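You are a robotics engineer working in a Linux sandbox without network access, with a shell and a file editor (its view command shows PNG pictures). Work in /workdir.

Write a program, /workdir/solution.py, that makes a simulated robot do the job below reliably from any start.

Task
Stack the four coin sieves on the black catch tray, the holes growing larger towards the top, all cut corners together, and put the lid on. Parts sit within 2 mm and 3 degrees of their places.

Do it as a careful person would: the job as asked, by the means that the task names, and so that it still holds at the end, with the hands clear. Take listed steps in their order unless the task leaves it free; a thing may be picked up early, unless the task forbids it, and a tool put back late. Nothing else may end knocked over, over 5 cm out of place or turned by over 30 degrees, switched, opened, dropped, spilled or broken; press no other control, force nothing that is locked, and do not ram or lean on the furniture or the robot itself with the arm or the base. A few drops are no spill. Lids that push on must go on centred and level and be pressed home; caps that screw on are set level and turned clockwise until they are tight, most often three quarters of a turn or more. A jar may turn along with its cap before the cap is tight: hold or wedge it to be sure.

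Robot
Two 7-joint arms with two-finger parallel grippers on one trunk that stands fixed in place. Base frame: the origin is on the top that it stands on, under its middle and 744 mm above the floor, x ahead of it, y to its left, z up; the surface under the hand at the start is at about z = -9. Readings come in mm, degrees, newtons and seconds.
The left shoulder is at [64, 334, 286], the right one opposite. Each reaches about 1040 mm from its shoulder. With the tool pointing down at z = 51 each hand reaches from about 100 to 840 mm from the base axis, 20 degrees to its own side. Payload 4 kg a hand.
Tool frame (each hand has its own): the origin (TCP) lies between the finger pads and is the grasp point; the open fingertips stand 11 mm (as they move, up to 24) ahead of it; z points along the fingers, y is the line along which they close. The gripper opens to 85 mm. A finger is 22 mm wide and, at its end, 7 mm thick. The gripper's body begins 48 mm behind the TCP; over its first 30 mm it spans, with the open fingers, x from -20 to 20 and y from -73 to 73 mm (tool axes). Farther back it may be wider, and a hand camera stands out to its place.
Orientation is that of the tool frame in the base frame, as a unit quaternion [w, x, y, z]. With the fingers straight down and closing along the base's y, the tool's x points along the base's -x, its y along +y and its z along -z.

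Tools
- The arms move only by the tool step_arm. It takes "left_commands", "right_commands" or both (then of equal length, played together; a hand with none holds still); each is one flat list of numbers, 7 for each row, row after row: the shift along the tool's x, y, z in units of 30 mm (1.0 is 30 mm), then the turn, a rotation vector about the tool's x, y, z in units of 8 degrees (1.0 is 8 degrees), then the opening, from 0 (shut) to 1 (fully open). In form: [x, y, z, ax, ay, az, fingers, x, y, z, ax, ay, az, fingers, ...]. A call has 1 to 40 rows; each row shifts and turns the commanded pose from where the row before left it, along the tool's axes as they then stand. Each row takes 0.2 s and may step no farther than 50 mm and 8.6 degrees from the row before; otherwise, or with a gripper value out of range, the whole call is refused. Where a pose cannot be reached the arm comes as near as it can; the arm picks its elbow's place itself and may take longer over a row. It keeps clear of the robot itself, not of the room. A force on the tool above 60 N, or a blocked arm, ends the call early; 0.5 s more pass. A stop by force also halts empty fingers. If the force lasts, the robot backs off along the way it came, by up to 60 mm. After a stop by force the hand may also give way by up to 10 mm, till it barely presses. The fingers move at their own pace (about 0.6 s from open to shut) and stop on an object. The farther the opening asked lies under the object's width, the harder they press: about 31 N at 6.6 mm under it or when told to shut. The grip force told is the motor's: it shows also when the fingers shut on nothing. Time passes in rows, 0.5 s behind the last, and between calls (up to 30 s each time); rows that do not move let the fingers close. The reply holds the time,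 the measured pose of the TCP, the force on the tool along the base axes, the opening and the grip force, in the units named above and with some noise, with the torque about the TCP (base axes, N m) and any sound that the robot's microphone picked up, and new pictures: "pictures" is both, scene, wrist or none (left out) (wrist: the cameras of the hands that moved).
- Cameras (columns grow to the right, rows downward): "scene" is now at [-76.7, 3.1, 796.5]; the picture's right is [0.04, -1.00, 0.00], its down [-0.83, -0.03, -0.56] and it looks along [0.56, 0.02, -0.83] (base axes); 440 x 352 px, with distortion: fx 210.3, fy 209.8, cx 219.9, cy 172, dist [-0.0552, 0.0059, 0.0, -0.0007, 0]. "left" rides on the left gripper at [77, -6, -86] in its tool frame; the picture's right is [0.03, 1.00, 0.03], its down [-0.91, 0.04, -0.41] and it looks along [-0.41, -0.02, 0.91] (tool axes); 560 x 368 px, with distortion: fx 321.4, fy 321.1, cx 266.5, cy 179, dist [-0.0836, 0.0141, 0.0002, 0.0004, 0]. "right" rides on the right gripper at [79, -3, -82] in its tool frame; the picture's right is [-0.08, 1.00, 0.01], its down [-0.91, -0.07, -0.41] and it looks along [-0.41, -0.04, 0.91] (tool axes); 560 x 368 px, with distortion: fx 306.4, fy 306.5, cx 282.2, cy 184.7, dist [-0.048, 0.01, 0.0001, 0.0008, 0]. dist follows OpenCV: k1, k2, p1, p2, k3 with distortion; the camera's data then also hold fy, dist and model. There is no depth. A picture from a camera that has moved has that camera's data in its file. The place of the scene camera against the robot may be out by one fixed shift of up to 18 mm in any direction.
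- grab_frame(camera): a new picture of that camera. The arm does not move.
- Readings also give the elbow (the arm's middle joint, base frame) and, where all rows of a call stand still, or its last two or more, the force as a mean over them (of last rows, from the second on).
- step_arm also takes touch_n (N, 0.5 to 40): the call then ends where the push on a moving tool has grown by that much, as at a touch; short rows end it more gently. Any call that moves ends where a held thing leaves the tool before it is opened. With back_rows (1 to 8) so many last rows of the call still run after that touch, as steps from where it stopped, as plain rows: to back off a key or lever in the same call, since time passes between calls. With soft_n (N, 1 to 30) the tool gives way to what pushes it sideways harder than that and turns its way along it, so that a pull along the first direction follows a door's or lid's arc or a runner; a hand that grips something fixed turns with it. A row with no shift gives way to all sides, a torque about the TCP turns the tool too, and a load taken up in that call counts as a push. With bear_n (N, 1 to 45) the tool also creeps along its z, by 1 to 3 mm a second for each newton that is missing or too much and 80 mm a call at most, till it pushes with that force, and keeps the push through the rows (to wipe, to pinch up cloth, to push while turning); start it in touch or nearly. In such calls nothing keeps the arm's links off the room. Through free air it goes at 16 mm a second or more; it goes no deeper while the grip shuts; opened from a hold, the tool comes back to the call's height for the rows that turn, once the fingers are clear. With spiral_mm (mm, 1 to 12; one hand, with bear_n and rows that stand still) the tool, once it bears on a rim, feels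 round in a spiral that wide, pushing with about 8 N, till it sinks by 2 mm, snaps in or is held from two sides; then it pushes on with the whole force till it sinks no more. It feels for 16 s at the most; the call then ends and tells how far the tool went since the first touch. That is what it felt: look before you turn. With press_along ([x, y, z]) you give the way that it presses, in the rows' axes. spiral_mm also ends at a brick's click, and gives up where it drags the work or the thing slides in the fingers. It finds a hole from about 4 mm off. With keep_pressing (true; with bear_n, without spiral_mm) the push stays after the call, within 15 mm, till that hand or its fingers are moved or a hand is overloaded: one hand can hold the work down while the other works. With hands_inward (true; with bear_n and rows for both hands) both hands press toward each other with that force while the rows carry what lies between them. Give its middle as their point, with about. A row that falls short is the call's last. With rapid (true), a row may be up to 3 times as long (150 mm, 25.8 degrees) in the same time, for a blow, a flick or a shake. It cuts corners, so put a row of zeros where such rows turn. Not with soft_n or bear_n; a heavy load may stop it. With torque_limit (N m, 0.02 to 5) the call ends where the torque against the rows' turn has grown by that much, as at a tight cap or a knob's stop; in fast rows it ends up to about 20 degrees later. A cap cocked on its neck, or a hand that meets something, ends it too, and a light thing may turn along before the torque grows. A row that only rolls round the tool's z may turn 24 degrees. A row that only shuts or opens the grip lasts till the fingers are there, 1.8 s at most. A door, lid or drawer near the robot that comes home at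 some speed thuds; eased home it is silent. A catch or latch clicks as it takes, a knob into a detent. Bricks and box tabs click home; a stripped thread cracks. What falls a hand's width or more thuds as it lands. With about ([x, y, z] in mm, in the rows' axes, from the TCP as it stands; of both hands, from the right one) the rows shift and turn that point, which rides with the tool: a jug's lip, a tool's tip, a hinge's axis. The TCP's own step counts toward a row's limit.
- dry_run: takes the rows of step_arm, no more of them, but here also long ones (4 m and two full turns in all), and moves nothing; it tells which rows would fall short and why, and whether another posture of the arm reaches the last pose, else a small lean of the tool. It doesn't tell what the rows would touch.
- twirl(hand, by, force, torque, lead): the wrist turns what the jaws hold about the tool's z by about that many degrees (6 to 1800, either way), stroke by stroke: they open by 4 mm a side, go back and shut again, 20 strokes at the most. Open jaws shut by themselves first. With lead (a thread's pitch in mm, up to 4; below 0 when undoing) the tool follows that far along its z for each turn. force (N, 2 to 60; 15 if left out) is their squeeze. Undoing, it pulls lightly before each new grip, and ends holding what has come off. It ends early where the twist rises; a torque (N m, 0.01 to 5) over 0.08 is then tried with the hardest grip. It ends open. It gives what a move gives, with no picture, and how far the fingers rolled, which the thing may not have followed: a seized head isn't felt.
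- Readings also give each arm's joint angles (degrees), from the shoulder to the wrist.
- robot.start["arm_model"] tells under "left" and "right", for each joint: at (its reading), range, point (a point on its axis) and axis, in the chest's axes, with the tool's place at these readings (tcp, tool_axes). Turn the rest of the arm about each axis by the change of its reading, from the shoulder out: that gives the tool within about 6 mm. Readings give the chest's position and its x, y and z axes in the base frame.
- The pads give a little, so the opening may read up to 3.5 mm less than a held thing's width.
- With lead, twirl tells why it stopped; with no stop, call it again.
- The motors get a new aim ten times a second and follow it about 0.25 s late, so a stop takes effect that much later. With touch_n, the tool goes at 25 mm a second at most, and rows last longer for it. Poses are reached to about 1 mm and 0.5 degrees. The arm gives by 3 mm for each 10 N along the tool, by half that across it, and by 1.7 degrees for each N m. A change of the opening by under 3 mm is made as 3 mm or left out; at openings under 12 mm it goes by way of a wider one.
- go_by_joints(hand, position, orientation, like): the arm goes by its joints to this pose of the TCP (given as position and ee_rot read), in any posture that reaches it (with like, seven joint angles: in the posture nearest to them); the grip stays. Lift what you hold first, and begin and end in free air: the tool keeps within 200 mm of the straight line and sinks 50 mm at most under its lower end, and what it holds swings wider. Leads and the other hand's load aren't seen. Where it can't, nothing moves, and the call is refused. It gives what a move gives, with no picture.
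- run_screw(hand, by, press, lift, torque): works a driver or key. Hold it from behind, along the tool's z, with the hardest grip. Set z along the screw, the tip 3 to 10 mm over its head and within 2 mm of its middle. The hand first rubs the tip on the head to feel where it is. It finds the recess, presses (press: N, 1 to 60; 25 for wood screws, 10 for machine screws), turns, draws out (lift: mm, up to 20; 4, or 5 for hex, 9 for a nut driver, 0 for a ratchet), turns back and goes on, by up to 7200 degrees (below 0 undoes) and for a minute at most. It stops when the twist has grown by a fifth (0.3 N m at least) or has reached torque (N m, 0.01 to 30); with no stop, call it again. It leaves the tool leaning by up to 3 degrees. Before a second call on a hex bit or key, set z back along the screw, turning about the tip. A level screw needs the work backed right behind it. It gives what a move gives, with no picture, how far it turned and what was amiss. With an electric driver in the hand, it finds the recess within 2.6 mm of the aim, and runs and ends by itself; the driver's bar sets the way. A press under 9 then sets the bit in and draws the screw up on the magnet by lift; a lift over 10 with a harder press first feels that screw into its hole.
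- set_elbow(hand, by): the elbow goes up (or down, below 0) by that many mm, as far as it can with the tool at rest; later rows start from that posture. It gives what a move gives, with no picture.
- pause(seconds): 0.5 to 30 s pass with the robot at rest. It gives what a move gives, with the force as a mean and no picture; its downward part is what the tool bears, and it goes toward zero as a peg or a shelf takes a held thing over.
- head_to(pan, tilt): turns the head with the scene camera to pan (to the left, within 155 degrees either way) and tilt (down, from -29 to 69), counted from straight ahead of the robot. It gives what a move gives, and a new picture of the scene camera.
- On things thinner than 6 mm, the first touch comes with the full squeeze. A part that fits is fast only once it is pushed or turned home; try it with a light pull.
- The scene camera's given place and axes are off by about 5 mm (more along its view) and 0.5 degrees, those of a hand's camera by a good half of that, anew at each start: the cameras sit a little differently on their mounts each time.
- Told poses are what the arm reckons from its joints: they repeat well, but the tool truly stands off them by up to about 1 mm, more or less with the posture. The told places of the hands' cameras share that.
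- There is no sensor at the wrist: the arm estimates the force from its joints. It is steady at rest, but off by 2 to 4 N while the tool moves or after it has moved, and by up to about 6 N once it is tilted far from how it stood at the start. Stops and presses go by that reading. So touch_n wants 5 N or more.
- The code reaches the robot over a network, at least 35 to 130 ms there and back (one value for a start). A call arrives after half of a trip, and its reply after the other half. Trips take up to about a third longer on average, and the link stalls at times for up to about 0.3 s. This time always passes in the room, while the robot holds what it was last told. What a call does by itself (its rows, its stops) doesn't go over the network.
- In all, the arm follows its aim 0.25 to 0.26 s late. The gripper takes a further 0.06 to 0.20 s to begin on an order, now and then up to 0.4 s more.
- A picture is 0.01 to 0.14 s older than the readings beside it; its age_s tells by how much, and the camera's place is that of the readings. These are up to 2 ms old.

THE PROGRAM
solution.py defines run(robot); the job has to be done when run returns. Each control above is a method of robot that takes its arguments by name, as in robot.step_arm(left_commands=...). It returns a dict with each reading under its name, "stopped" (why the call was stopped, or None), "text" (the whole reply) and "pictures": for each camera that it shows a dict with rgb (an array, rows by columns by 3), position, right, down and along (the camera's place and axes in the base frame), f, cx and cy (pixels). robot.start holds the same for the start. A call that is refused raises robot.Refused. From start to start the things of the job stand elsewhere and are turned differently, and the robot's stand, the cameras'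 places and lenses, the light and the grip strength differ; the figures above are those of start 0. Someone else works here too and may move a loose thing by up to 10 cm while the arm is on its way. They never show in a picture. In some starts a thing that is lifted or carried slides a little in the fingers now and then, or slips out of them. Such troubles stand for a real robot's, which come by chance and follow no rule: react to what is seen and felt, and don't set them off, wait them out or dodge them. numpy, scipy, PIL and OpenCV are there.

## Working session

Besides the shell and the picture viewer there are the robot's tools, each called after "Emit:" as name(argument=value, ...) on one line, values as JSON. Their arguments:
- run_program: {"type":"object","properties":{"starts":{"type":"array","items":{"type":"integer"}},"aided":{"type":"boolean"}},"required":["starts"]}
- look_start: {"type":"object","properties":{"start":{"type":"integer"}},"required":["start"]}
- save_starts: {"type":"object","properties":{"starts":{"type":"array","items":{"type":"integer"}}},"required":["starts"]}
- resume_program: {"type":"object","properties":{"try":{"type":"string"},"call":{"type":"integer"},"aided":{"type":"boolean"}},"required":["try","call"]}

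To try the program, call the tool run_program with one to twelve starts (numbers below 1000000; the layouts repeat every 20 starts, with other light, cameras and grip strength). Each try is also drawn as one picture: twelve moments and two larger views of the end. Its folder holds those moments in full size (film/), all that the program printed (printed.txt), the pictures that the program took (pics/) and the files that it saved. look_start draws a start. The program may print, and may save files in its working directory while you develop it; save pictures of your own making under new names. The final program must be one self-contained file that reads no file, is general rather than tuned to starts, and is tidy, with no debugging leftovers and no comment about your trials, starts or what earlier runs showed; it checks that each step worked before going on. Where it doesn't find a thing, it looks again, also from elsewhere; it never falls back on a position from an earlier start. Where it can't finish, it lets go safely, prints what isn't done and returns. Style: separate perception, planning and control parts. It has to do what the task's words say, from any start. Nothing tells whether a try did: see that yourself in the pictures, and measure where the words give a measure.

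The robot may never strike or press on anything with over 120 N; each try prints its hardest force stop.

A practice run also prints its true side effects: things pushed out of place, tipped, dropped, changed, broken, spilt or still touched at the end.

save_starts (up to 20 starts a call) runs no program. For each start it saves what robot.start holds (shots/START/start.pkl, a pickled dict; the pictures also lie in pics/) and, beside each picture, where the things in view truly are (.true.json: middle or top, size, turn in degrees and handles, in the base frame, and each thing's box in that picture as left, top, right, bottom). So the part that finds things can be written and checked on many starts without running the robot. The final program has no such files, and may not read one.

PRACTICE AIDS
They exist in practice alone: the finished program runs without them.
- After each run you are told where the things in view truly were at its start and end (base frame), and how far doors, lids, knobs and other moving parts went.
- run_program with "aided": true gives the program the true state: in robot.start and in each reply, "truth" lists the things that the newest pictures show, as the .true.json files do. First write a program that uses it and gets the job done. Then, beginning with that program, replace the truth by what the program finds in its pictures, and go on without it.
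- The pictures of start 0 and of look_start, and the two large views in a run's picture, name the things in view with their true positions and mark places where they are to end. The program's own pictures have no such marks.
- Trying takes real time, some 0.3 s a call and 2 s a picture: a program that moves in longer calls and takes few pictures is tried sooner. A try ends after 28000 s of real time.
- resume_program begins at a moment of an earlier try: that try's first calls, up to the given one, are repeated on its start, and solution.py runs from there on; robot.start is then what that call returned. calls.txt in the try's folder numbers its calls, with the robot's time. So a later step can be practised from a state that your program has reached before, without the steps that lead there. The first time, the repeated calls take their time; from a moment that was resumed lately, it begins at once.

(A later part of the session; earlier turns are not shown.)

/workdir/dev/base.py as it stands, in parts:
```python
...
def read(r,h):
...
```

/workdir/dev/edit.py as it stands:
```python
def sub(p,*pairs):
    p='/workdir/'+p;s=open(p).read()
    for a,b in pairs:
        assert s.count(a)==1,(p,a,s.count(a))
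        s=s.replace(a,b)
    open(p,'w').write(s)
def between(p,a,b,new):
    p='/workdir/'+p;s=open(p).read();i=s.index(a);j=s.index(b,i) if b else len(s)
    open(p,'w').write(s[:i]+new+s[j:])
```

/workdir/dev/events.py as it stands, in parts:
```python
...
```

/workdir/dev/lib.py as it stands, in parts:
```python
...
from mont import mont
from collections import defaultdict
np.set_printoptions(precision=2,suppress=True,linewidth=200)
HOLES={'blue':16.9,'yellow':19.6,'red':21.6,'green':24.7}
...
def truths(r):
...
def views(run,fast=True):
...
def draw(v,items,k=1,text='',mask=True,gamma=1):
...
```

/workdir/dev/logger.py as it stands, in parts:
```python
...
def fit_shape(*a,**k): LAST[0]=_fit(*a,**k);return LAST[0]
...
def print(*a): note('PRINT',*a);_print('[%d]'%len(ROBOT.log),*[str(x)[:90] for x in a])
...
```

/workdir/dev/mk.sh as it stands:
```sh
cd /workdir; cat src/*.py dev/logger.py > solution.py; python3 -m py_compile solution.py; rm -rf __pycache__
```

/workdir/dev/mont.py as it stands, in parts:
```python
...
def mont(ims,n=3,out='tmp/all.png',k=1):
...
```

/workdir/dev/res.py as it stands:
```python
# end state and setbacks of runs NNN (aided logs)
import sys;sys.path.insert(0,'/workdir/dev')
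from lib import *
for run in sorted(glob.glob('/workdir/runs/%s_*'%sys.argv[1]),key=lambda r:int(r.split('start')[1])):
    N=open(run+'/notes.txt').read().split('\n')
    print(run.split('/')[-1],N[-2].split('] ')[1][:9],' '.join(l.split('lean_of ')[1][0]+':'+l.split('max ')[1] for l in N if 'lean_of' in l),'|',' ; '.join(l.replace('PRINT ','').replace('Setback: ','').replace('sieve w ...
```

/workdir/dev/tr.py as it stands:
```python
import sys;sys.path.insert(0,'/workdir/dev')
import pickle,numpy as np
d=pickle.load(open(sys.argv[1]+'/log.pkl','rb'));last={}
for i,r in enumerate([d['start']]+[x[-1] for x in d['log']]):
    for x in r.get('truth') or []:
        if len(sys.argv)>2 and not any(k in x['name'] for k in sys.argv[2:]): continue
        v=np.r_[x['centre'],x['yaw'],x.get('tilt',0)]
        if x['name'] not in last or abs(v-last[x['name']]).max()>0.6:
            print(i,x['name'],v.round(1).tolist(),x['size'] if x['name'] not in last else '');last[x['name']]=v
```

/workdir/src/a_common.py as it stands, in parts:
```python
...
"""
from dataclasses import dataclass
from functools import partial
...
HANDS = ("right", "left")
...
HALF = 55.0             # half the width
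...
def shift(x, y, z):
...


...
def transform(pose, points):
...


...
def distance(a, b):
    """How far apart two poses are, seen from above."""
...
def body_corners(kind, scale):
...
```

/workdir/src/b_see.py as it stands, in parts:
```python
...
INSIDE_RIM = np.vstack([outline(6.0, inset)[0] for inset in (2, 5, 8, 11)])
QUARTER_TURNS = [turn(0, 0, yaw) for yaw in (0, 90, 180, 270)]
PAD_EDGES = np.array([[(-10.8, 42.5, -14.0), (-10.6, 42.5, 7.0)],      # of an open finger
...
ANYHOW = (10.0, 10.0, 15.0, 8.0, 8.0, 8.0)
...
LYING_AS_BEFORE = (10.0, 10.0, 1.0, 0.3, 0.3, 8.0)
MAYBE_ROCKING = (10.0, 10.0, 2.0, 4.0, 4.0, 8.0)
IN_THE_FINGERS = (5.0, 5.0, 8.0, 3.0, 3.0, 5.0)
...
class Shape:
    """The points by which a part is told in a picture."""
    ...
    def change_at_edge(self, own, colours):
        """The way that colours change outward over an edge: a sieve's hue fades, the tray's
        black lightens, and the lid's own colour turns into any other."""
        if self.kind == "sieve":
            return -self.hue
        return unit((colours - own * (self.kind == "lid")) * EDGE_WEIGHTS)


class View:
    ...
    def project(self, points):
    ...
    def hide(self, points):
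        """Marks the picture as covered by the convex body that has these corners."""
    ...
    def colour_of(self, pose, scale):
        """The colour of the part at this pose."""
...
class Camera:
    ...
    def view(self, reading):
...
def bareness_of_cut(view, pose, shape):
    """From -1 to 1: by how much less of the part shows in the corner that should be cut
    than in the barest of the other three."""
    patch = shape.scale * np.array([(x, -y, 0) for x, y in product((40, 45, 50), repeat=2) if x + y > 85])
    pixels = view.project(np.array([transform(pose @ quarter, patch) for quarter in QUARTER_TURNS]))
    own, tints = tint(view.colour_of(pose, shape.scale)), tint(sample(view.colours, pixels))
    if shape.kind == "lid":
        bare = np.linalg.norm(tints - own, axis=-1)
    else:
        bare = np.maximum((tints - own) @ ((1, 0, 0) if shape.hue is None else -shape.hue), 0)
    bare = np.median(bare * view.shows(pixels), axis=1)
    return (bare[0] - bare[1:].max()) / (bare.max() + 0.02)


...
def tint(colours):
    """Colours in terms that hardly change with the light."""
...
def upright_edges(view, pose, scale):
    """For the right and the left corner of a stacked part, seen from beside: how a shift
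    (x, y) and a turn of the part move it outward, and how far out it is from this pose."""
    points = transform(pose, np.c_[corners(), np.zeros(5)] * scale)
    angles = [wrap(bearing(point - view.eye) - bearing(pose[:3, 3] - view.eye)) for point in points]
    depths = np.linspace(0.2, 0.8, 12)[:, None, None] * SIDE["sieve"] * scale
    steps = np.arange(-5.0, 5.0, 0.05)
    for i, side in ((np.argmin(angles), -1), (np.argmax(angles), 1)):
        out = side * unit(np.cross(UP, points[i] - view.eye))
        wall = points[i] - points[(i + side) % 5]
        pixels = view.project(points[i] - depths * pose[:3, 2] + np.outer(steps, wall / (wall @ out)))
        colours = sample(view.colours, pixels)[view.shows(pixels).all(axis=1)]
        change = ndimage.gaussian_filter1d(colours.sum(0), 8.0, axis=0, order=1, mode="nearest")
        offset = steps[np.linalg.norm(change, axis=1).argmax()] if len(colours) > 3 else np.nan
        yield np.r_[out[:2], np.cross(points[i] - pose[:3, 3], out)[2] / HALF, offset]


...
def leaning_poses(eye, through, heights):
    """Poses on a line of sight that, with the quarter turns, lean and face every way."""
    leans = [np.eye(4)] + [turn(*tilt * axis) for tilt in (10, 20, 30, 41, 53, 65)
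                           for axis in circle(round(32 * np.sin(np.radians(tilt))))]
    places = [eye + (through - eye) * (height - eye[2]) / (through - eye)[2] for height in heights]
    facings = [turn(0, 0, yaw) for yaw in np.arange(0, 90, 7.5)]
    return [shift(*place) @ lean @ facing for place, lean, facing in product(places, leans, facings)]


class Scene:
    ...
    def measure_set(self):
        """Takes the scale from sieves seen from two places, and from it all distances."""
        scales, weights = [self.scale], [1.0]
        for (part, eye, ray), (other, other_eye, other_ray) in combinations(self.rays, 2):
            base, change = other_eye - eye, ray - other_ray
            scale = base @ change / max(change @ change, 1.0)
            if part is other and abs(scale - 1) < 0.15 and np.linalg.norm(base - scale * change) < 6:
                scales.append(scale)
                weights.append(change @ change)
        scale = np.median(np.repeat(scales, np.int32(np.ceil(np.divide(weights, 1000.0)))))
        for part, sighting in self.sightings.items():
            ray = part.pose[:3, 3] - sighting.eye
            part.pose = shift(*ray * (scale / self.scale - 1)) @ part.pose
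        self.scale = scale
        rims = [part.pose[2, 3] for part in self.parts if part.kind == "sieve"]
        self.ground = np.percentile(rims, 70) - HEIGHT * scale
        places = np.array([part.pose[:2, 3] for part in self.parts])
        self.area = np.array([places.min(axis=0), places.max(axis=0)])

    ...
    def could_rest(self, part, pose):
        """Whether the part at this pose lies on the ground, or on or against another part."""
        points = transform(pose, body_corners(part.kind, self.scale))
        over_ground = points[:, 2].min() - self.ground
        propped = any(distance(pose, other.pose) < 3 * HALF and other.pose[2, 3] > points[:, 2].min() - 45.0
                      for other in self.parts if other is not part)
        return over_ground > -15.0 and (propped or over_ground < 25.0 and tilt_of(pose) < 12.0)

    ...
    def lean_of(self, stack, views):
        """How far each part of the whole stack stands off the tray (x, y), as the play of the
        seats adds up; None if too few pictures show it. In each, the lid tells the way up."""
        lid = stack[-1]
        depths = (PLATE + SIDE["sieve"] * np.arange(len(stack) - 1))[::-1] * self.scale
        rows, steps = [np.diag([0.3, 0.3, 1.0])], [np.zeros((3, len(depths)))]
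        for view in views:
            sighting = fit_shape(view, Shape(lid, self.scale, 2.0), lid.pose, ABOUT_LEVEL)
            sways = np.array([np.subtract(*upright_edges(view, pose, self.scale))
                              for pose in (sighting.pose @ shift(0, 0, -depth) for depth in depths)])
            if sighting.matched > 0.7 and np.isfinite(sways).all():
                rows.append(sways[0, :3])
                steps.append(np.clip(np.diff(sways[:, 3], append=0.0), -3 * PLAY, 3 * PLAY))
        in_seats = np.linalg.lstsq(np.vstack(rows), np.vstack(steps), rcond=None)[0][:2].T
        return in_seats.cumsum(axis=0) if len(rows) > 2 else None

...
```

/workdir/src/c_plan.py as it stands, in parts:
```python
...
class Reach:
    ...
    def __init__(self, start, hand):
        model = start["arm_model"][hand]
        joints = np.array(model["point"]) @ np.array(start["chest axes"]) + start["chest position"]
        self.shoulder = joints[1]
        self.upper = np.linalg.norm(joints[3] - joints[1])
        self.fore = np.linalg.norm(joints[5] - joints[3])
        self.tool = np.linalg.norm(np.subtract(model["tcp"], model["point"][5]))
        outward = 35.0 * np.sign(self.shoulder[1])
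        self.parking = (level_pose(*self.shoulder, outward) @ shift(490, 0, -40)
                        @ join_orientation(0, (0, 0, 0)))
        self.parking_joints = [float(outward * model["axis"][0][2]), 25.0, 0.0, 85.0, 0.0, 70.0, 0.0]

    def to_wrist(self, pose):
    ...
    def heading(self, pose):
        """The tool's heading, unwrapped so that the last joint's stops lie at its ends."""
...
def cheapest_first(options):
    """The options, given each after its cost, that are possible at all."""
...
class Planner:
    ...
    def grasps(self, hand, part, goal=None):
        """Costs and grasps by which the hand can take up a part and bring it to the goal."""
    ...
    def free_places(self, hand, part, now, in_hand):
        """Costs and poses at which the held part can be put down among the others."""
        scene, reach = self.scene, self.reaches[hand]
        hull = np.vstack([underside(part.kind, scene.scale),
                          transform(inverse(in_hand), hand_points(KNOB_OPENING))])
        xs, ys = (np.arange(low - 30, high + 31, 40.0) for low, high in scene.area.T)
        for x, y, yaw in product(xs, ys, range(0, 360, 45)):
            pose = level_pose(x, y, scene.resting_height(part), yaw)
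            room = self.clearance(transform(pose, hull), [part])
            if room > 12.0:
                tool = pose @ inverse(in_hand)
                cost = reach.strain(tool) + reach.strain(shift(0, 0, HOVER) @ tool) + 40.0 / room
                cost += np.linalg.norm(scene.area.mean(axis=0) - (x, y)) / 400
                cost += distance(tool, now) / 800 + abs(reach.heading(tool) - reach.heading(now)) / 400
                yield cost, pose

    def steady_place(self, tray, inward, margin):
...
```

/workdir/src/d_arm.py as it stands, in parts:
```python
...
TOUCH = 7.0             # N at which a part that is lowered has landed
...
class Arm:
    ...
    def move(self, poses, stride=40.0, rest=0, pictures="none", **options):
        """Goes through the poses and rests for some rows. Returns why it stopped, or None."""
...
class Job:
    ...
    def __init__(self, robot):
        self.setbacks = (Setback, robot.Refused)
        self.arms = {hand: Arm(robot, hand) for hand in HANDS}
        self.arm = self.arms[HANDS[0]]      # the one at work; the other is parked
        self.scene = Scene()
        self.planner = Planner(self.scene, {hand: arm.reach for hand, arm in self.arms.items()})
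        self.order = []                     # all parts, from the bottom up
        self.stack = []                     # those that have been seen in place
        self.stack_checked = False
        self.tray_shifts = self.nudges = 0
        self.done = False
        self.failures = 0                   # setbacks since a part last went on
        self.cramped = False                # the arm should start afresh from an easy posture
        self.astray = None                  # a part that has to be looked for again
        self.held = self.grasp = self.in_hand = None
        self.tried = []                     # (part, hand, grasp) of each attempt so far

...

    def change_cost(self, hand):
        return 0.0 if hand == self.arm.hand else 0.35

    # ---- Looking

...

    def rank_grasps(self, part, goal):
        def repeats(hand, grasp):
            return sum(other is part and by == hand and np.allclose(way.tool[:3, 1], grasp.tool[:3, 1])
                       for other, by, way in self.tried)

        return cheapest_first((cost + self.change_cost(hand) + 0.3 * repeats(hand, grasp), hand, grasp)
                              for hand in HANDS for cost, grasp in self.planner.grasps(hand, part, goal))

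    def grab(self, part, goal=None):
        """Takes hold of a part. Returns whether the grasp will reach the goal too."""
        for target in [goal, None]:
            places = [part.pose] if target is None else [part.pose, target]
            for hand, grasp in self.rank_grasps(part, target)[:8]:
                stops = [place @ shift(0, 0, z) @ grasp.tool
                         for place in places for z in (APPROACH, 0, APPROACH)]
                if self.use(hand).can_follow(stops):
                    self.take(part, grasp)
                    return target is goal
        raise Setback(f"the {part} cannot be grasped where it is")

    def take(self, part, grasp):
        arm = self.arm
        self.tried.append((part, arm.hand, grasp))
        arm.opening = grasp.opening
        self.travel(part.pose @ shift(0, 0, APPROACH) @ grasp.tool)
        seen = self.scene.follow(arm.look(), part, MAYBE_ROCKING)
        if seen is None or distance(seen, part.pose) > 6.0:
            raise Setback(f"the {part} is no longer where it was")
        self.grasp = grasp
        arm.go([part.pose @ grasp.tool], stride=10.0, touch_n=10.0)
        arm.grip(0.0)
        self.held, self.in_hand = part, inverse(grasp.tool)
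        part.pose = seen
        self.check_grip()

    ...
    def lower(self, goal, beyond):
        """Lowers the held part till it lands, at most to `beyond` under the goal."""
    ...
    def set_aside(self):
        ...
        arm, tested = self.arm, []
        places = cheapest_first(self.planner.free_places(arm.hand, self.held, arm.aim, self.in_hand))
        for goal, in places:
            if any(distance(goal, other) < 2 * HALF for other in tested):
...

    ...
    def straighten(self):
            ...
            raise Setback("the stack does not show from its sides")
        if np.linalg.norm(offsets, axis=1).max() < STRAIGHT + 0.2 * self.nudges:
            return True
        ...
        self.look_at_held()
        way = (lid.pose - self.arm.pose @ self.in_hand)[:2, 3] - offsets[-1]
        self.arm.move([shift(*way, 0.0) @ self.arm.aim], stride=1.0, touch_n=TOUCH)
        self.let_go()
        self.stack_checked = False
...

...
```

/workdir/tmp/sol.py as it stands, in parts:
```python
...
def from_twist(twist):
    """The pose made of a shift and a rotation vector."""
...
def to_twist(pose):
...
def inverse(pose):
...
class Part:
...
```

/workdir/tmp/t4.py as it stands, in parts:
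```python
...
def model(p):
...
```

```bash
cd /workdir && python3 - <<'E'
import sys;sys.path.insert(0,'dev')
from edit import *
sub('src/b_see.py',
('''    patch = shape.scale * np.array([(x, -y, 0) for x, y in product((40, 45, 50), repeat=2) if x + y > 85])
''','''    patch = CUT_AWAY * shape.scale
'''),
('''QUARTER_TURNS = [''','''CUT_AWAY = np.array([(x, -y, 0) for x, y in product((40, 45, 50), repeat=2) if x + y > 85])
QUARTER_TURNS = ['''),
('''        pixels = view.project(points[i] - depths * pose[:3, 2] + np.outer(steps, wall / (wall @ out)))
''','''        edge = points[i] - depths * pose[:3, 2]
        pixels = view.project(edge + np.outer(steps, wall / (wall @ out)))
'''),
('''    return [shift(*place) @ lean @ facing for place, lean, facing in product(places, leans, facings)]''',
'''    return [shift(*place) @ lean @ facing
            for place, lean, facing in product(places, leans, facings)]'''),
('''            if part is other and abs(scale - 1) < 0.15 and np.linalg.norm(base - scale * change) < 6:''',
'''            miss = np.linalg.norm(base - scale * change)
            if part is other and abs(scale - 1) < 0.15 and miss < 6.0:'''),
('''        points = transform(pose, body_corners(part.kind, self.scale))
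        over_ground = points[:, 2].min() - self.ground
        propped = any(distance(pose, other.pose) < 3 * HALF and other.pose[2, 3] > points[:, 2].min() - 45.0
''','''        lowest = transform(pose, body_corners(part.kind, self.scale))[:, 2].min()
        over_ground = lowest - self.ground
        propped = any(distance(pose, other.pose) < 3 * HALF and other.pose[2, 3] > lowest - 45.0
'''),
('''            sways = np.array([np.subtract(*upright_edges(view, pose, self.scale))
                              for pose in (sighting.pose @ shift(0, 0, -depth) for depth in depths)])
''','''            poses = [sighting.pose @ shift(0, 0, -depth) for depth in depths]
            sways = np.array([np.subtract(*upright_edges(view, pose, self.scale))
                              for pose in poses])
'''))
sub('src/c_plan.py',
('''        self.parking_joints = [float(outward * model["axis"][0][2]), 25.0, 0.0, 85.0, 0.0, 70.0, 0.0]
''','''        first_joint = float(outward * model["axis"][0][2])
        self.parking_joints = [first_joint, 25.0, 0.0, 85.0, 0.0, 70.0, 0.0]
'''),
('''                cost += distance(tool, now) / 800 + abs(reach.heading(tool) - reach.heading(now)) / 400
                yield cost, pose
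''','''                cost += abs(reach.heading(tool) - reach.heading(now)) / 400
                yield cost + distance(tool, now) / 800, pose
'''))
between('src/d_arm.py','    def rank_grasps','    def grab(','''    def rank_grasps(self, part, goal):
        """Hands and grasps, best first. Those that were tried before rank lower."""
        options = []
        for hand in HANDS:
            earlier = [way.tool[:3, 1] for what, by, way in self.tried if (what, by) == (part, hand)]
            for cost, grasp in self.planner.grasps(hand, part, goal):
                cost += 0.3 * sum(np.allclose(closing, grasp.tool[:3, 1]) for closing in earlier)
                options.append((cost + 0.35 * (hand != self.arm.hand), hand, grasp))
        return cheapest_first(options)

''')
sub('src/d_arm.py',('''    def change_cost(self, hand):
        return 0.0 if hand == self.arm.hand else 0.35

''',''),
('''            earlier = [way.tool[:3, 1] for what, by, way in self.tried if (what, by) == (part, hand)]
            for cost, grasp in self.planner.grasps(hand, part, goal):
                cost += 0.3 * sum(np.allclose(closing, grasp.tool[:3, 1]) for closing in earlier)
''','''            for cost, grasp in self.planner.grasps(hand, part, goal):
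                cost += 0.3 * sum(np.allclose(earlier.tool[:3, 1], grasp.tool[:3, 1])
                                  for earlier in self.tried[part, hand])
'''),
('''        self.tried = []                     # (part, hand, grasp) of each attempt so far''','''        self.tried = defaultdict(list)      # the grasps used so far, by part and hand'''),
('self.tried.append((part, arm.hand, grasp))','self.tried[part, arm.hand].append(grasp)'),
('''        places = cheapest_first(self.planner.free_places(arm.hand, self.held, arm.aim, self.in_hand))
        for goal, in places:''','''        places = self.planner.free_places(arm.hand, self.held, arm.aim, self.in_hand)
        for goal, in cheapest_first(places):'''))
sub('src/a_common.py',('from dataclasses import','from collections import defaultdict\nfrom dataclasses import'))
import glob
for f in sorted(glob.glob('src/*.py')):
    s=open(f).read().strip('\n')+'\n';open(f,'w').write(s if 'a_common' in f else '\n\n'+s)
E
cat > dev/lint.py <<'E'
import ast,re,glob,builtins
s=''.join(open(f).read() for f in sorted(glob.glob('/workdir/src/*.py')));t=ast.parse(s)
loads={n.id for n in ast.walk(t) if isinstance(n,ast.Name) and isinstance(n.ctx,ast.Load)}|{n.attr for n in ast.walk(t) if isinstance(n,ast.Attribute) and isinstance(n.ctx,ast.Load)}
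defs={n.name for n in ast.walk(t) if isinstance(n,(ast.FunctionDef,ast.ClassDef))}|{n.id for n in ast.walk(t) if isinstance(n,ast.Name) and isinstance(n.ctx,ast.Store)}|{n.attr for n in ast.walk(t) if isinstance(n,ast.Attribute) and isinstance(n.ctx,ast.Store)}|{(a.asname or a.name) for n in ast.walk(t) if isinstance(n,(ast.Import,ast.ImportFrom)) for a in n.names}|{n.arg for n in ast.walk(t) if isinstance(n,ast.arg)}
print('unused',defs-loads)
import symtable
top=symtable.symtable(s,'s','exec');G={x.get_name() for x in top.get_symbols() if x.is_assigned() or x.is_imported()}|set(dir(builtins))
def walk(tb):
    for x in tb.get_symbols():
        if x.is_global() and x.get_name() not in G: print('undefined',tb.get_name(),x.get_name())
    for c in tb.get_children(): walk(c)
walk(top)
for f in ast.walk(t):
    if isinstance(f,ast.FunctionDef):
        L={n.id for n in ast.walk(f) if isinstance(n,ast.Name) and isinstance(n.ctx,ast.Load)};S={n.id for n in ast.walk(f) if isinstance(n,ast.Name) and isinstance(n.ctx,ast.Store)}|{a.arg for a in f.args.args}
        if S-L-{'_'}: print(f.name,S-L)
print([i+1 for i,l in enumerate(s.split('\n')) if len(l)>100],len(s.split('\n')))
E
python3 dev/lint.py; bash dev/mk.sh
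```

```text
unused {'run', '__str__', '__init__', '_'}
[] 1596
```

Emit:
run_program(starts=[1034,2035,3036,4037,5038,6039,7040,8042,9048,10052], aided=true)

```text
start 1034: the program ran to its end; ended at 279 s after 163 calls; force stops 0; side effects: none; picture: runs/026_start1034/film.png
truly, at the start (base frame, mm): catch tray middle [612.0, -97.0, 18.0], turned -104.0 degrees; blue coin sieve middle [349.0, -103.0, 18.0], turned -180.0 degrees; yellow coin sieve middle [545.0, 196.0, 18.0], turned 139.0 degrees; red coin sieve middle [841.0, -38.0, 18.0], turned -22.0 degrees; green coin sieve middle [380.0, 186.0, 18.0], turned 76.0 degrees; sorter lid middle [744.0, 140.0, 19.0], turned -89.0 degrees; grey desk pad middle [549.0, 49.0, 0.0], turned 3.0 degrees
truly, at the end (base frame, mm): catch tray middle [610.0, -68.0, 18.0], turned -103.0 degrees; blue coin sieve middle [610.0, -67.0, 45.0], turned -103.0 degrees; yellow coin sieve middle [610.0, -67.0, 71.0], turned -103.0 degrees; red coin sieve middle [610.0, -67.0, 97.0], turned -102.0 degrees; green coin sieve middle [610.0, -67.0, 123.0], turned -102.0 degrees; sorter lid middle [611.0, -68.0, 150.0], turned -102.0 degrees
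[163] Done: the sieves are stacked on the tray and the lid is on.

start 2035: the program ran to its end; ended at 258 s after 145 calls; force stops 0; side effects: none; picture: runs/026_start2035/film.png
truly, at the start (base frame, mm): catch tray middle [429.0, 61.0, 17.0], turned -170.0 degrees; blue coin sieve middle [220.0, -209.0, 15.0], turned 25.0 degrees; yellow coin sieve middle [647.0, 129.0, 17.0], turned -101.0 degrees; red coin sieve middle [182.0, 5.0, 17.0], turned -35.0 degrees; green coin sieve middle [653.0, -72.0, 17.0], turned 100.0 degrees; sorter lid middle [435.0, -133.0, 18.0], turned -46.0 degrees; grey desk pad middle [427.0, 5.0, -2.0], turned -173.0 degrees
truly, at the end (base frame, mm): catch tray middle [429.0, 61.0, 17.0], turned -170.0 degrees; blue coin sieve middle [429.0, 61.0, 43.0], turned -170.0 degrees; yellow coin sieve middle [428.0, 61.0, 69.0], turned -170.0 degrees; red coin sieve middle [428.0, 61.0, 95.0], turned -170.0 degrees; green coin sieve middle [429.0, 61.0, 122.0], turned -170.0 degrees; sorter lid middle [429.0, 61.0, 149.0], turned -170.0 degrees
[145] Done: the sieves are stacked on the tray and the lid is on.

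start 3036: the program ran to its end; ended at 327 s after 198 calls; force stops 0; side effects: none; picture: runs/026_start3036/film.png
truly, at the start (base frame, mm): catch tray middle [487.0, 110.0, 19.0], turned -72.0 degrees; blue coin sieve middle [313.0, -220.0, 20.0], turned 176.0 degrees; yellow coin sieve middle [737.0, 51.0, 21.0], turned 173.0 degrees; red coin sieve middle [661.0, -151.0, 21.0], turned -33.0 degrees; green coin sieve middle [297.0, 62.0, 21.0], turned 19.0 degrees; sorter lid middle [481.0, -124.0, 22.0], turned -128.0 degrees; grey desk pad middle [477.0, -61.0, 2.0], turned 179.0 degrees
truly, at the end (base frame, mm): catch tray middle [486.0, 65.0, 21.0], turned -72.0 degrees; blue coin sieve middle [486.0, 65.0, 47.0], turned -72.0 degrees; yellow coin sieve middle [487.0, 65.0, 74.0], turned -72.0 degrees; red coin sieve middle [487.0, 65.0, 101.0], turned -72.0 degrees; green coin sieve middle [486.0, 65.0, 128.0], turned -72.0 degrees; sorter lid middle [486.0, 66.0, 155.0], turned -72.0 degrees
[94] Setback: the sieve with 21 mm holes is no longer where it was
[198] Done: the sieves are stacked on the tray and the lid is on.

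start 4037: the program ran to its end; ended at 230 s after 143 calls; force stops 0; side effects: none; picture: runs/026_start4037/film.png
truly, at the start (base frame, mm): catch tray middle [437.0, 86.0, 16.0], turned 28.0 degrees; blue coin sieve middle [649.0, -159.0, 16.0], turned 64.0 degrees; yellow coin sieve middle [436.0, -171.0, 16.0], turned -136.0 degrees; red coin sieve middle [228.0, 19.0, 16.0], turned -70.0 degrees; green coin sieve middle [282.0, -160.0, 16.0], turned -154.0 degrees; sorter lid middle [647.0, 68.0, 17.0], turned -170.0 degrees; grey desk pad middle [450.0, -40.0, -3.0], turned 178.0 degrees
truly, at the end (base frame, mm): catch tray middle [437.0, 86.0, 16.0], turned 27.0 degrees; blue coin sieve middle [437.0, 86.0, 42.0], turned 27.0 degrees; yellow coin sieve middle [437.0, 86.0, 69.0], turned 27.0 degrees; red coin sieve middle [437.0, 87.0, 95.0], turned 27.0 degrees; green coin sieve middle [437.0, 86.0, 122.0], turned 27.0 degrees; sorter lid middle [437.0, 86.0, 149.0], turned 27.0 degrees
[143] Done: the sieves are stacked on the tray and the lid is on.

start 5038: the program ran to its end; ended at 389 s after 228 calls; force stops 0; side effects: none; picture: runs/026_start5038/film.png
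truly, at the start (base frame, mm): catch tray middle [436.0, 132.0, 16.0], turned 60.0 degrees; blue coin sieve middle [673.0, -134.0, 16.0], turned 46.0 degrees; yellow coin sieve middle [668.0, 139.0, 16.0], turned 137.0 degrees; red coin sieve middle [238.0, 7.0, 16.0], turned 97.0 degrees; green coin sieve middle [407.0, -117.0, 16.0], turned 151.0 degrees; sorter lid middle [250.0, -147.0, 17.0], turned 95.0 degrees; grey desk pad middle [439.0, 0.0, -2.0], turned -180.0 degrees
truly, at the end (base frame, mm): catch tray middle [436.0, 132.0, 16.0], turned 59.0 degrees; blue coin sieve middle [436.0, 132.0, 42.0], turned 59.0 degrees; yellow coin sieve middle [437.0, 132.0, 67.0], turned 59.0 degrees; red coin sieve middle [437.0, 131.0, 93.0], turned 59.0 degrees; green coin sieve middle [437.0, 131.0, 119.0], turned 59.0 degrees; sorter lid middle [437.0, 131.0, 146.0], turned 59.0 degrees
[61] Setback: stopped in row 4 (left hand): the held thing left the tool; the commanded pose is now the 
[106] Setback: the sieve with 21 mm holes hangs askew in the fingers
[228] Done: the sieves are stacked on the tray and the lid is on.

start 6039: the program ran to its end; ended at 333 s after 188 calls; force stops 0; side effects: none; picture: runs/026_start6039/film.png
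truly, at the start (base frame, mm): catch tray middle [405.0, 106.0, 16.0], turned -64.0 degrees; blue coin sieve middle [639.0, -94.0, 16.0], turned -78.0 degrees; yellow coin sieve middle [464.0, -187.0, 16.0], turned 4.0 degrees; red coin sieve middle [199.0, 35.0, 16.0], turned 20.0 degrees; green coin sieve middle [265.0, -163.0, 16.0], turned -140.0 degrees; sorter lid middle [597.0, 93.0, 17.0], turned -93.0 degrees; grey desk pad middle [460.0, -37.0, -1.0], turned -174.0 degrees
truly, at the end (base frame, mm): catch tray middle [407.0, 79.0, 16.0], turned -64.0 degrees; blue coin sieve middle [407.0, 79.0, 42.0], turned -64.0 degrees; yellow coin sieve middle [408.0, 79.0, 67.0], turned -64.0 degrees; red coin sieve middle [407.0, 78.0, 92.0], turned -64.0 degrees; green coin sieve middle [407.0, 79.0, 117.0], turned -64.0 degrees; sorter lid middle [407.0, 79.0, 143.0], turned -64.0 degrees
[188] Done: the sieves are stacked on the tray and the lid is on.

start 7040: the program ran to its end; ended at 331 s after 188 calls; force stops 0; side effects: none; picture: runs/026_start7040/film.png
truly, at the start (base frame, mm): catch tray middle [520.0, 164.0, 11.0], turned 47.0 degrees; blue coin sieve middle [318.0, -144.0, 11.0], turned -80.0 degrees; yellow coin sieve middle [688.0, 126.0, 11.0], turned 1.0 degrees; red coin sieve middle [322.0, 126.0, 11.0], turned 13.0 degrees; green coin sieve middle [704.0, -128.0, 11.0], turned -179.0 degrees; sorter lid middle [497.0, -121.0, 12.0], turned -1.0 degrees; grey desk pad middle [525.0, 9.0, -7.0], turned -176.0 degrees
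truly, at the end (base frame, mm): catch tray middle [524.0, 125.0, 11.0], turned 47.0 degrees; blue coin sieve middle [524.0, 125.0, 36.0], turned 47.0 degrees; yellow coin sieve middle [524.0, 125.0, 62.0], turned 47.0 degrees; red coin sieve middle [525.0, 125.0, 87.0], turned 47.0 degrees; green coin sieve middle [525.0, 125.0, 113.0], turned 47.0 degrees; sorter lid middle [524.0, 125.0, 140.0], turned 47.0 degrees
[188] Done: the sieves are stacked on the tray and the lid is on.

start 8042: the program ran to its end; ended at 338 s after 209 calls; force stops 0; side effects: none; picture: runs/026_start8042/film.png
truly, at the start (base frame, mm): catch tray middle [450.0, 52.0, 9.0], turned -16.0 degrees; blue coin sieve middle [238.0, -181.0, 10.0], turned 171.0 degrees; yellow coin sieve middle [244.0, 52.0, 10.0], turned 170.0 degrees; red coin sieve middle [582.0, -224.0, 10.0], turned -171.0 degrees; green coin sieve middle [665.0, -78.0, 10.0], turned 55.0 degrees; sorter lid middle [400.0, -286.0, 11.0], turned 145.0 degrees; grey desk pad middle [403.0, -110.0, -8.0], turned 168.0 degrees
truly, at the end (base frame, mm): catch tray middle [442.0, 7.0, 10.0], turned -16.0 degrees; blue coin sieve middle [442.0, 7.0, 37.0], turned -16.0 degrees; yellow coin sieve middle [443.0, 8.0, 63.0], turned -16.0 degrees; red coin sieve middle [443.0, 8.0, 90.0], turned -16.0 degrees; green coin sieve middle [442.0, 8.0, 116.0], turned -16.0 degrees; sorter lid middle [442.0, 8.0, 143.0], turned -16.0 degrees
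[209] Done: the sieves are stacked on the tray and the lid is on.

start 9048: the program ran to its end; ended at 372 s after 212 calls; force stops 0; side effects: none; picture: runs/026_start9048/film.png
truly, at the start (base frame, mm): catch tray middle [513.0, 96.0, 15.0], turned -84.0 degrees; blue coin sieve middle [263.0, -167.0, 17.0], turned 16.0 degrees; yellow coin sieve middle [750.0, -2.0, 17.0], turned -32.0 degrees; red coin sieve middle [214.0, 37.0, 17.0], turned -137.0 degrees; green coin sieve middle [419.0, -151.0, 17.0], turned -173.0 degrees; sorter lid middle [604.0, -182.0, 18.0], turned -45.0 degrees; grey desk pad middle [455.0, -65.0, -2.0], turned 174.0 degrees
truly, at the end (base frame, mm): catch tray middle [509.0, 56.0, 17.0], turned -84.0 degrees; blue coin sieve middle [509.0, 55.0, 43.0], turned -84.0 degrees; yellow coin sieve middle [510.0, 55.0, 70.0], turned -84.0 degrees; red coin sieve middle [509.0, 56.0, 96.0], turned -84.0 degrees; green coin sieve middle [509.0, 56.0, 123.0], turned -84.0 degrees; sorter lid middle [508.0, 56.0, 150.0], turned -84.0 degrees
[118] Setback: stopped in row 6 (left hand): the held thing left the tool; the commanded pose is now the 
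[212] Done: the sieves are stacked on the tray and the lid is on.

start 10052: the program ran to its end; ended at 294 s after 170 calls; force stops 0; side effects: none; picture: runs/026_start10052/film.png
truly, at the start (base frame, mm): catch tray middle [485.0, 142.0, 18.0], turned -163.0 degrees; blue coin sieve middle [736.0, -58.0, 18.0], turned 154.0 degrees; yellow coin sieve middle [739.0, 149.0, 18.0], turned -86.0 degrees; red coin sieve middle [308.0, 112.0, 18.0], turned -76.0 degrees; green coin sieve middle [317.0, -168.0, 18.0], turned -17.0 degrees; sorter lid middle [597.0, -130.0, 19.0], turned 55.0 degrees; grey desk pad middle [522.0, 9.0, -1.0], turned -168.0 degrees
truly, at the end (base frame, mm): catch tray middle [485.0, 142.0, 18.0], turned -163.0 degrees; blue coin sieve middle [485.0, 142.0, 45.0], turned -163.0 degrees; yellow coin sieve middle [485.0, 142.0, 72.0], turned -163.0 degrees; red coin sieve middle [485.0, 142.0, 99.0], turned -163.0 degrees; green coin sieve middle [485.0, 142.0, 126.0], turned -163.0 degrees; sorter lid middle [485.0, 143.0, 154.0], turned -163.0 degrees
[170] Done: the sieves are stacked on the tray and the lid is on.
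```

```bash
cd /workdir && python3 dev/res.py 026; python3 dev/events.py 026
```

```text
026_start1034 cpu 18.50 3:0.75 | 
026_start2035 cpu 17.88 4:0.56 | 
026_start3036 cpu 20.99 4:1.82 4:1.27 | [94] the 21 is no longer where it was
026_start4037 cpu 16.51 4:1.21 | 
026_start5038 cpu 24.39 4:1.30 4:0.81 | [61] stopped in row 4 (left hand): the held thing left the t ; [106] the 21 hangs askew in the fingers
026_start6039 cpu 19.49 4:2.14 4:0.83 | 
026_start7040 cpu 18.97 4:2.22 4:1.34 | 
026_start8042 cpu 21.42 4:2.11 4:1.62 4:1.53 | 
026_start9048 cpu 23.04 4:1.69 4:0.89 | [118] stopped in row 6 (left hand): the held thing left the 
026_start10052 cpu 19.05 4:1.48 4:0.60 | 
026_start1034 
026_start2035 
026_start3036 [93 travel 21] red [5, 18, 0, 0, 0]; [94 look 21] red [17, 52, 0, 1, 0]
026_start4037 
026_start5038 [61 travel 19] yellow [-5, -2, -11, -2, 0]
026_start6039 
026_start7040 
026_start8042 
026_start9048 [118 travel 24] green [6, 15, -12, 4, 0]
026_start10052 
```

```bash
cd /workdir && for s in 8042 7040 3036 6039; do grep -h lean_of runs/026_start$s/notes.txt | cut -c1-150; done; grep -E "^\[(10[2-9])\]" runs/026_start5038/notes.txt | grep -E '\*|stopped' | cut -c1-170; python3 dev/tr.py runs/026_start5038 red | head -8; python3 - <<'E'
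import sys;sys.path.insert(0,'/workdir/dev')
from lib import *
ims=[draw(v,[],text=f'{i} {tag}',mask=False) for i,tag,r,v in views('runs/026_start5038') if 103<i<107]
mont(ims,3,k=.9)
E
```

```text
[160]       * lean_of 4 [0.62 0.25 1.28 0.54 1.81 0.68 1.74 0.87 2.04 0.57] max 2.11
[184]       * lean_of 4 [0.59 0.28 1.22 0.54 1.38 0.85 0.96 0.91 0.37 0.56] max 1.62
[208]       * lean_of 4 [0.64 0.24 1.25 0.53 1.31 0.8  0.82 0.67 0.3  0.24] max 1.53
[161]       * lean_of 4 [ 0.52  0.27  0.96 -0.12  1.38 -0.12  1.89 -0.31  2.17 -0.47] max 2.22
[187]       * lean_of 4 [ 0.43  0.14  0.93 -0.05  1.31 -0.01  1.34 -0.08  0.64 -0.06] max 1.34
[173]       * lean_of 4 [ 0.53 -0.36  1.   -0.66  1.24 -0.48  1.14 -0.38  1.8  -0.22] max 1.82
[197]       * lean_of 4 [ 0.56 -0.37  1.06 -0.69  1.01 -0.14  0.49 -0.04  0.07  0.23] max 1.27
[161]       * lean_of 4 [ 0.23  0.08  0.44 -0.51  0.46 -1.02  0.47 -1.59  0.89 -1.95] max 2.14
[187]       * lean_of 4 [ 0.26  0.08  0.41 -0.48  0.29 -0.78 -0.03 -0.53  0.24  0.07] max 0.83
[104]       * find_held sieve with 21 mm holes m0.90 [ 0.23 -0.45 -0.17  0.02  0.04  0.01]
[106]       * find_held sieve with 21 mm holes m0.61 None
0 red coin sieve [238.0, 7.0, 16.0, 97.0, 0.0] [111.0, 111.0, 33.0]
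103 red coin sieve [238.0, 7.0, 28.0, 97.0, 0.0] 
105 red coin sieve [440.0, 177.0, 128.0, 59.0, 0.0] 
106 red coin sieve [439.0, 176.0, 129.0, 59.0, 0.0] 
109 red coin sieve [607.0, 24.0, 125.0, 135.0, 1.0] 
110 red coin sieve [608.0, 23.0, 17.0, 135.0, 1.0] 
111 red coin sieve [608.0, 23.0, 16.0, 135.0, 0.0] 
127 red coin sieve [608.0, 24.0, 16.0, 135.0, 0.0] 
```

View /workdir/tmp/all.png

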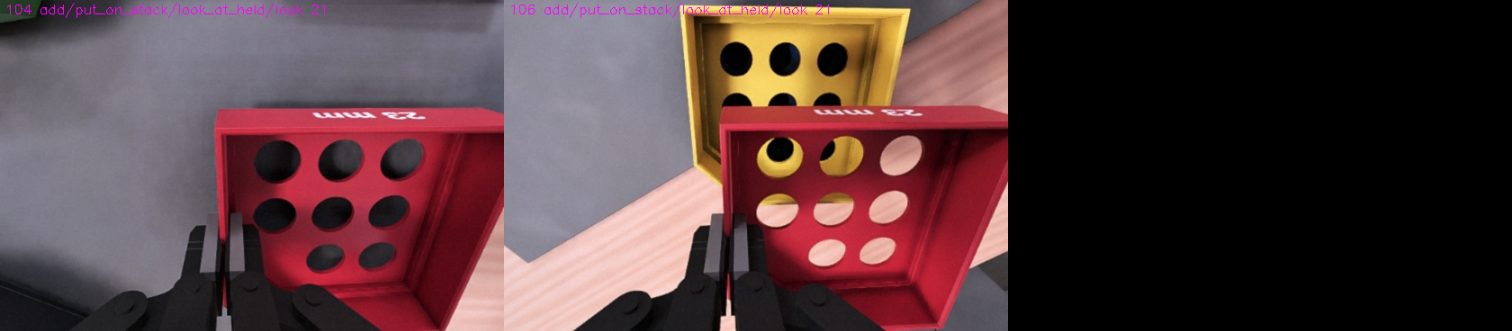

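```bash
cd /workdir && cat > tmp/t35.py <<'E'
import sys;sys.path.insert(0,'dev')
from lib import *
from multiprocessing import Pool
def variant(k):
    def f(self,own,colours):
        if k==0: return -self.hue
        bright=np.clip((colours[:,-1:,:1]-own[0])/60.,0,1)
        return k*bright*np.float32([1,0,0])-self.hue
    return f
KS=(0,.3,.6)
def one(run):
    out=[];rng=np.random.default_rng(0);import re
    N=open(run+'/notes.txt').read();hs=sorted(eval(re.findall(r'measure_set.*(\[.*\])',N)[-1]))[2:];H=dict(zip(HOLES,hs));tints={}
    for i,tag,r,v in views(run):
        T=truths(r)
        if 'straighten' in tag or 'find_parts' in tag or tag.startswith('survey/look'): continue
        S=[n for n in T if n in HOLES and T[n][2]<2 and not any(distance(T[m][0],T[n][0])<60 and 10<T[m][0][2,3]-T[n][0][2,3]+20*(m=='sorter')<45 for m in T)]
        if not S: continue
        S.sort(key=lambda n:np.linalg.norm(T[n][0][:3,3]-v.tool[:3,3]))
        todo=[]
        if 'look_at_held' in tag:
            if 'lid' in tag: continue
            todo=[('held',S[0])]+[('below',n) for n in S[1:2] if 'catch' in T and distance(T[n][0],T['catch'][0])<5 and distance(T[n][0],T[S[0]][0])<170 and T[S[0]][0][2,3]>T[n][0][2,3]+50]
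        else:
            todo=[('take' if 'take' in tag else 'close',n) for n in S[:1] if np.linalg.norm(v.project(T[n][0][:3,3])-v.centre)<(190 if 'take' in tag else 70) and np.linalg.norm(T[n][0][:3,3]-v.eye)<320]
        for what,n in todo:
            P,s,_=T[n]
            if what=='close': tints[n]=tint(v.colour_of(P,s))
            if n not in tints: continue
            sh=Shape(Part('sieve',P,tints[n],H[n]),s);st=P@from_twist(rng.normal(size=6)*((1,1,3,1,1,1.5) if what=='close' else (1,1,.8,0,0,.5)));row=[]
            for k in KS:
                Shape.change_at_edge=variant(k)
                g=fit_shape(v,sh,st,{'held':IN_THE_FINGERS,'below':LYING_AS_BEFORE,'take':MAYBE_ROCKING,'close':ANYHOW}[what]);e=to_twist(inverse(P)@g.pose)
                row.append((g.matched,np.hypot(*e[:2]),e[2],np.hypot(*e[3:5])))
            out.append((what,n,row,run,i))
            if what=='held': v.hide(transform(P,body_corners('sieve',s*1.01)))
    return out
if __name__=='__main__':
    R=sum(Pool(2).map(one,sorted(glob.glob('runs/02[4-6]_*'))),[])
    for what in('close','take','held','below'):
        A=np.array([r[2] for r in R if r[0]==what])
        for j,k in enumerate(KS): print(what,len(A),k,'m',np.percentile(A[:,j,0],[0,1,5,50]),'xy',np.percentile(A[:,j,1],[50,95,100]),'z',np.percentile(A[:,j,2],[0,5,50,95,100]),'tilt',np.percentile(A[:,j,3],[50,95,99,100]))
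E
time python3 tmp/t35.py
```

```text
close 324 0 m [0.83 0.87 0.95 1.  ] xy [0.91 2.01 2.74] z [-3.15 -1.67 -0.4   1.02  2.78] tilt [0.37 0.81 1.42 2.62]
close 324 0.3 m [0.84 0.86 0.95 1.  ] xy [0.92 2.03 2.74] z [-3.23 -1.78 -0.46  0.96  2.65] tilt [0.37 0.86 1.84 2.61]
close 324 0.6 m [0.81 0.85 0.92 1.  ] xy [0.92 2.03 2.74] z [-3.31 -1.92 -0.55  0.87  2.52] tilt [0.41 1.07 2.55 3.48]
take 104 0 m [0.08 0.93 0.94 0.99] xy [0.77 1.68 5.31] z [-1.65 -1.16 -0.    1.05  2.62] tilt [0.33 0.74 1.01 1.11]
take 104 0.3 m [0.06 0.91 0.94 0.98] xy [0.76 1.69 3.75] z [-1.69 -1.17 -0.04  1.02  2.49] tilt [0.35 0.78 1.1  1.2 ]
take 104 0.6 m [0.08 0.91 0.93 0.98] xy [0.76 1.69 5.5 ] z [-1.69 -1.22  0.    1.01  2.36] tilt [0.38 0.78 1.01 1.2 ]
held 213 0 m [0.   0.   0.51 0.92] xy [0.72 1.6  2.34] z [-2.96 -2.11 -0.56  0.33  1.64] tilt [0.44 1.03 1.4  1.51]
held 213 0.3 m [0.   0.   0.57 0.93] xy [0.72 1.6  2.34] z [-3.1  -2.15 -0.63  0.22  1.62] tilt [0.46 1.09 1.44 1.51]
held 213 0.6 m [0.   0.   0.56 0.93] xy [0.72 1.62 2.34] z [-3.4  -2.17 -0.66  0.2   1.62] tilt [0.45 1.09 1.44 1.5 ]
below 74 0 m [0.74 0.83 0.93 0.99] xy [0.76 1.59 1.91] z [-2.52 -1.21 -0.32  0.61  1.12] tilt [0.07 0.2  0.26 0.3 ]
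below 74 0.3 m [0.73 0.83 0.93 0.99] xy [0.77 1.57 1.9 ] z [-2.55 -1.25 -0.32  0.6   1.12] tilt [0.08 0.21 0.25 0.27]
below 74 0.6 m [0.72 0.83 0.92 0.99] xy [0.77 1.56 1.9 ] z [-2.57 -1.26 -0.33  0.61  1.12] tilt [0.08 0.21 0.24 0.26]
real	0m19.253s
user	0m35.389s
sys	0m2.140s
```

```bash
cd /workdir && grep -h -o "find_held.* m[01]\.[0-9]*" runs/02[4-6]_*/notes.txt runs/01[25]_*/notes.txt | sed 's/sieve with //;s/ mm holes//' | awk '{print $3,$2}' | sort | head -24 | tr '\n' ';'; grep -h -c find_held runs/02[4-6]_*/notes.txt runs/01[25]_*/notes.txt | paste -sd+ | bc; cat > tmp/t36.py <<'E'
import sys;sys.path.insert(0,'tmp')
from t35 import *
if __name__=='__main__':
    R=sum(Pool(2).map(one,sorted(glob.glob('runs/02[4-6]_*'))),[])
    for r in sorted([r for r in R if r[0]=='held'],key=lambda r:r[2][0][0])[:26]: print(r[1],r[3][5:],r[4],np.array(r[2])[:,0],end=' ; ')
E
python3 tmp/t36.py
```

```text
m0.00 lid;m0.00 lid;m0.17 21;m0.41 17;m0.61 21;m0.73 17;m0.74 24;m0.75 24;m0.76 17;m0.77 17;m0.77 24;m0.78 16;m0.78 17;m0.78 21;m0.78 24;m0.80 17;m0.80 17;m0.80 17;m0.80 21;m0.81 17;m0.81 24;m0.82 16;m0.82 17;m0.82 19;blue 024_start25 61 [0. 0. 0.] ; red 024_start26 101 [0. 0. 0.] ; blue 025_start28 120 [0. 0. 0.] ; yellow 025_start30 40 [0. 0. 0.] ; yellow 025_start30 84 [0. 0. 0.] ; yellow 025_start30 166 [0. 0. 0.] ; red 025_start30 210 [0. 0. 0.] ; blue 025_start31 107 [0. 0. 0.] ; yellow 025_start31 169 [0. 0. 0.] ; green 026_start3036 57 [0. 0. 0.] ; green 025_start31 41 [0.32 0.34 0.34] ; red 026_start5038 106 [0.63 0.85 0.85] ; blue 026_start2035 62 [0.69 0.72 0.71] ; red 026_start5038 131 [0.78 0.92 0.97] ; blue 024_start22 69 [0.81 0.81 0.82] ; blue 026_start8042 57 [0.82 0.81 0.83] ; yellow 026_start3036 79 [0.82 0.95 0.97] ; green 025_start29 156 [0.82 0.97 0.97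] ; red 026_start10052 80 [0.83 0.84 0.87] ; yellow 025_start32 116 [0.83 0.83 0.83] ; green 026_start6039 119 [0.83 0.91 0.9 ] ; red 024_start25 83 [0.83 0.91 0.95] ; blue 024_start22 71 [0.84 0.93 0.94] ; red 024_start20 132 [0.84 0.92 0.9 ] ; green 026_start9048 140 [0.84 0.84 0.84] ; blue 026_start8042 59 [0.84 0.91 0.91] ; bash: bc: command not found
```

```bash
cd /workdir && python3 - <<'E'
import sys;sys.path.insert(0,'dev')
from edit import *
sub('src/b_see.py',('''        """The way that colours change outward over an edge: a sieve's hue fades, the tray's
        black lightens, and the lid's own colour turns into any other."""
        if self.kind == "sieve":
            return -self.hue
''','''        """The way that colours change outward over an edge: a sieve's hue fades (and pales,
        against a bright ground), the tray's black lightens, and the lid's own colour turns
        into any other."""
        if self.kind == "sieve":
            brighter = np.clip((colours[:, -1:, :1] - own[0]) / 60.0, 0.0, 1.0)
            return brighter * np.float32([0.25, 0.0, 0.0]) - self.hue
'''))
sub('src/d_arm.py',('''        way = (lid.pose - self.arm.pose @ self.in_hand)[:2, 3] - offsets[-1]
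        self.arm.move([shift(*way, 0.0) @ self.arm.aim], stride=1.0, touch_n=TOUCH)
''','''        over_tray = (lid.pose - self.arm.pose @ self.in_hand)[:2, 3] - offsets[-1]
        beyond = over_tray - offsets[1]     # the lower seats give only after the upper ones
        self.arm.move([shift(*way, 0.0) @ self.arm.aim for way in (beyond, over_tray)],
                      stride=0.3, touch_n=TOUCH)
'''),('STRAIGHT + 0.2 * self.nudges','STRAIGHT + 0.15 * self.nudges'))
E
bash dev/mk.sh
```

```text
(no output)
```

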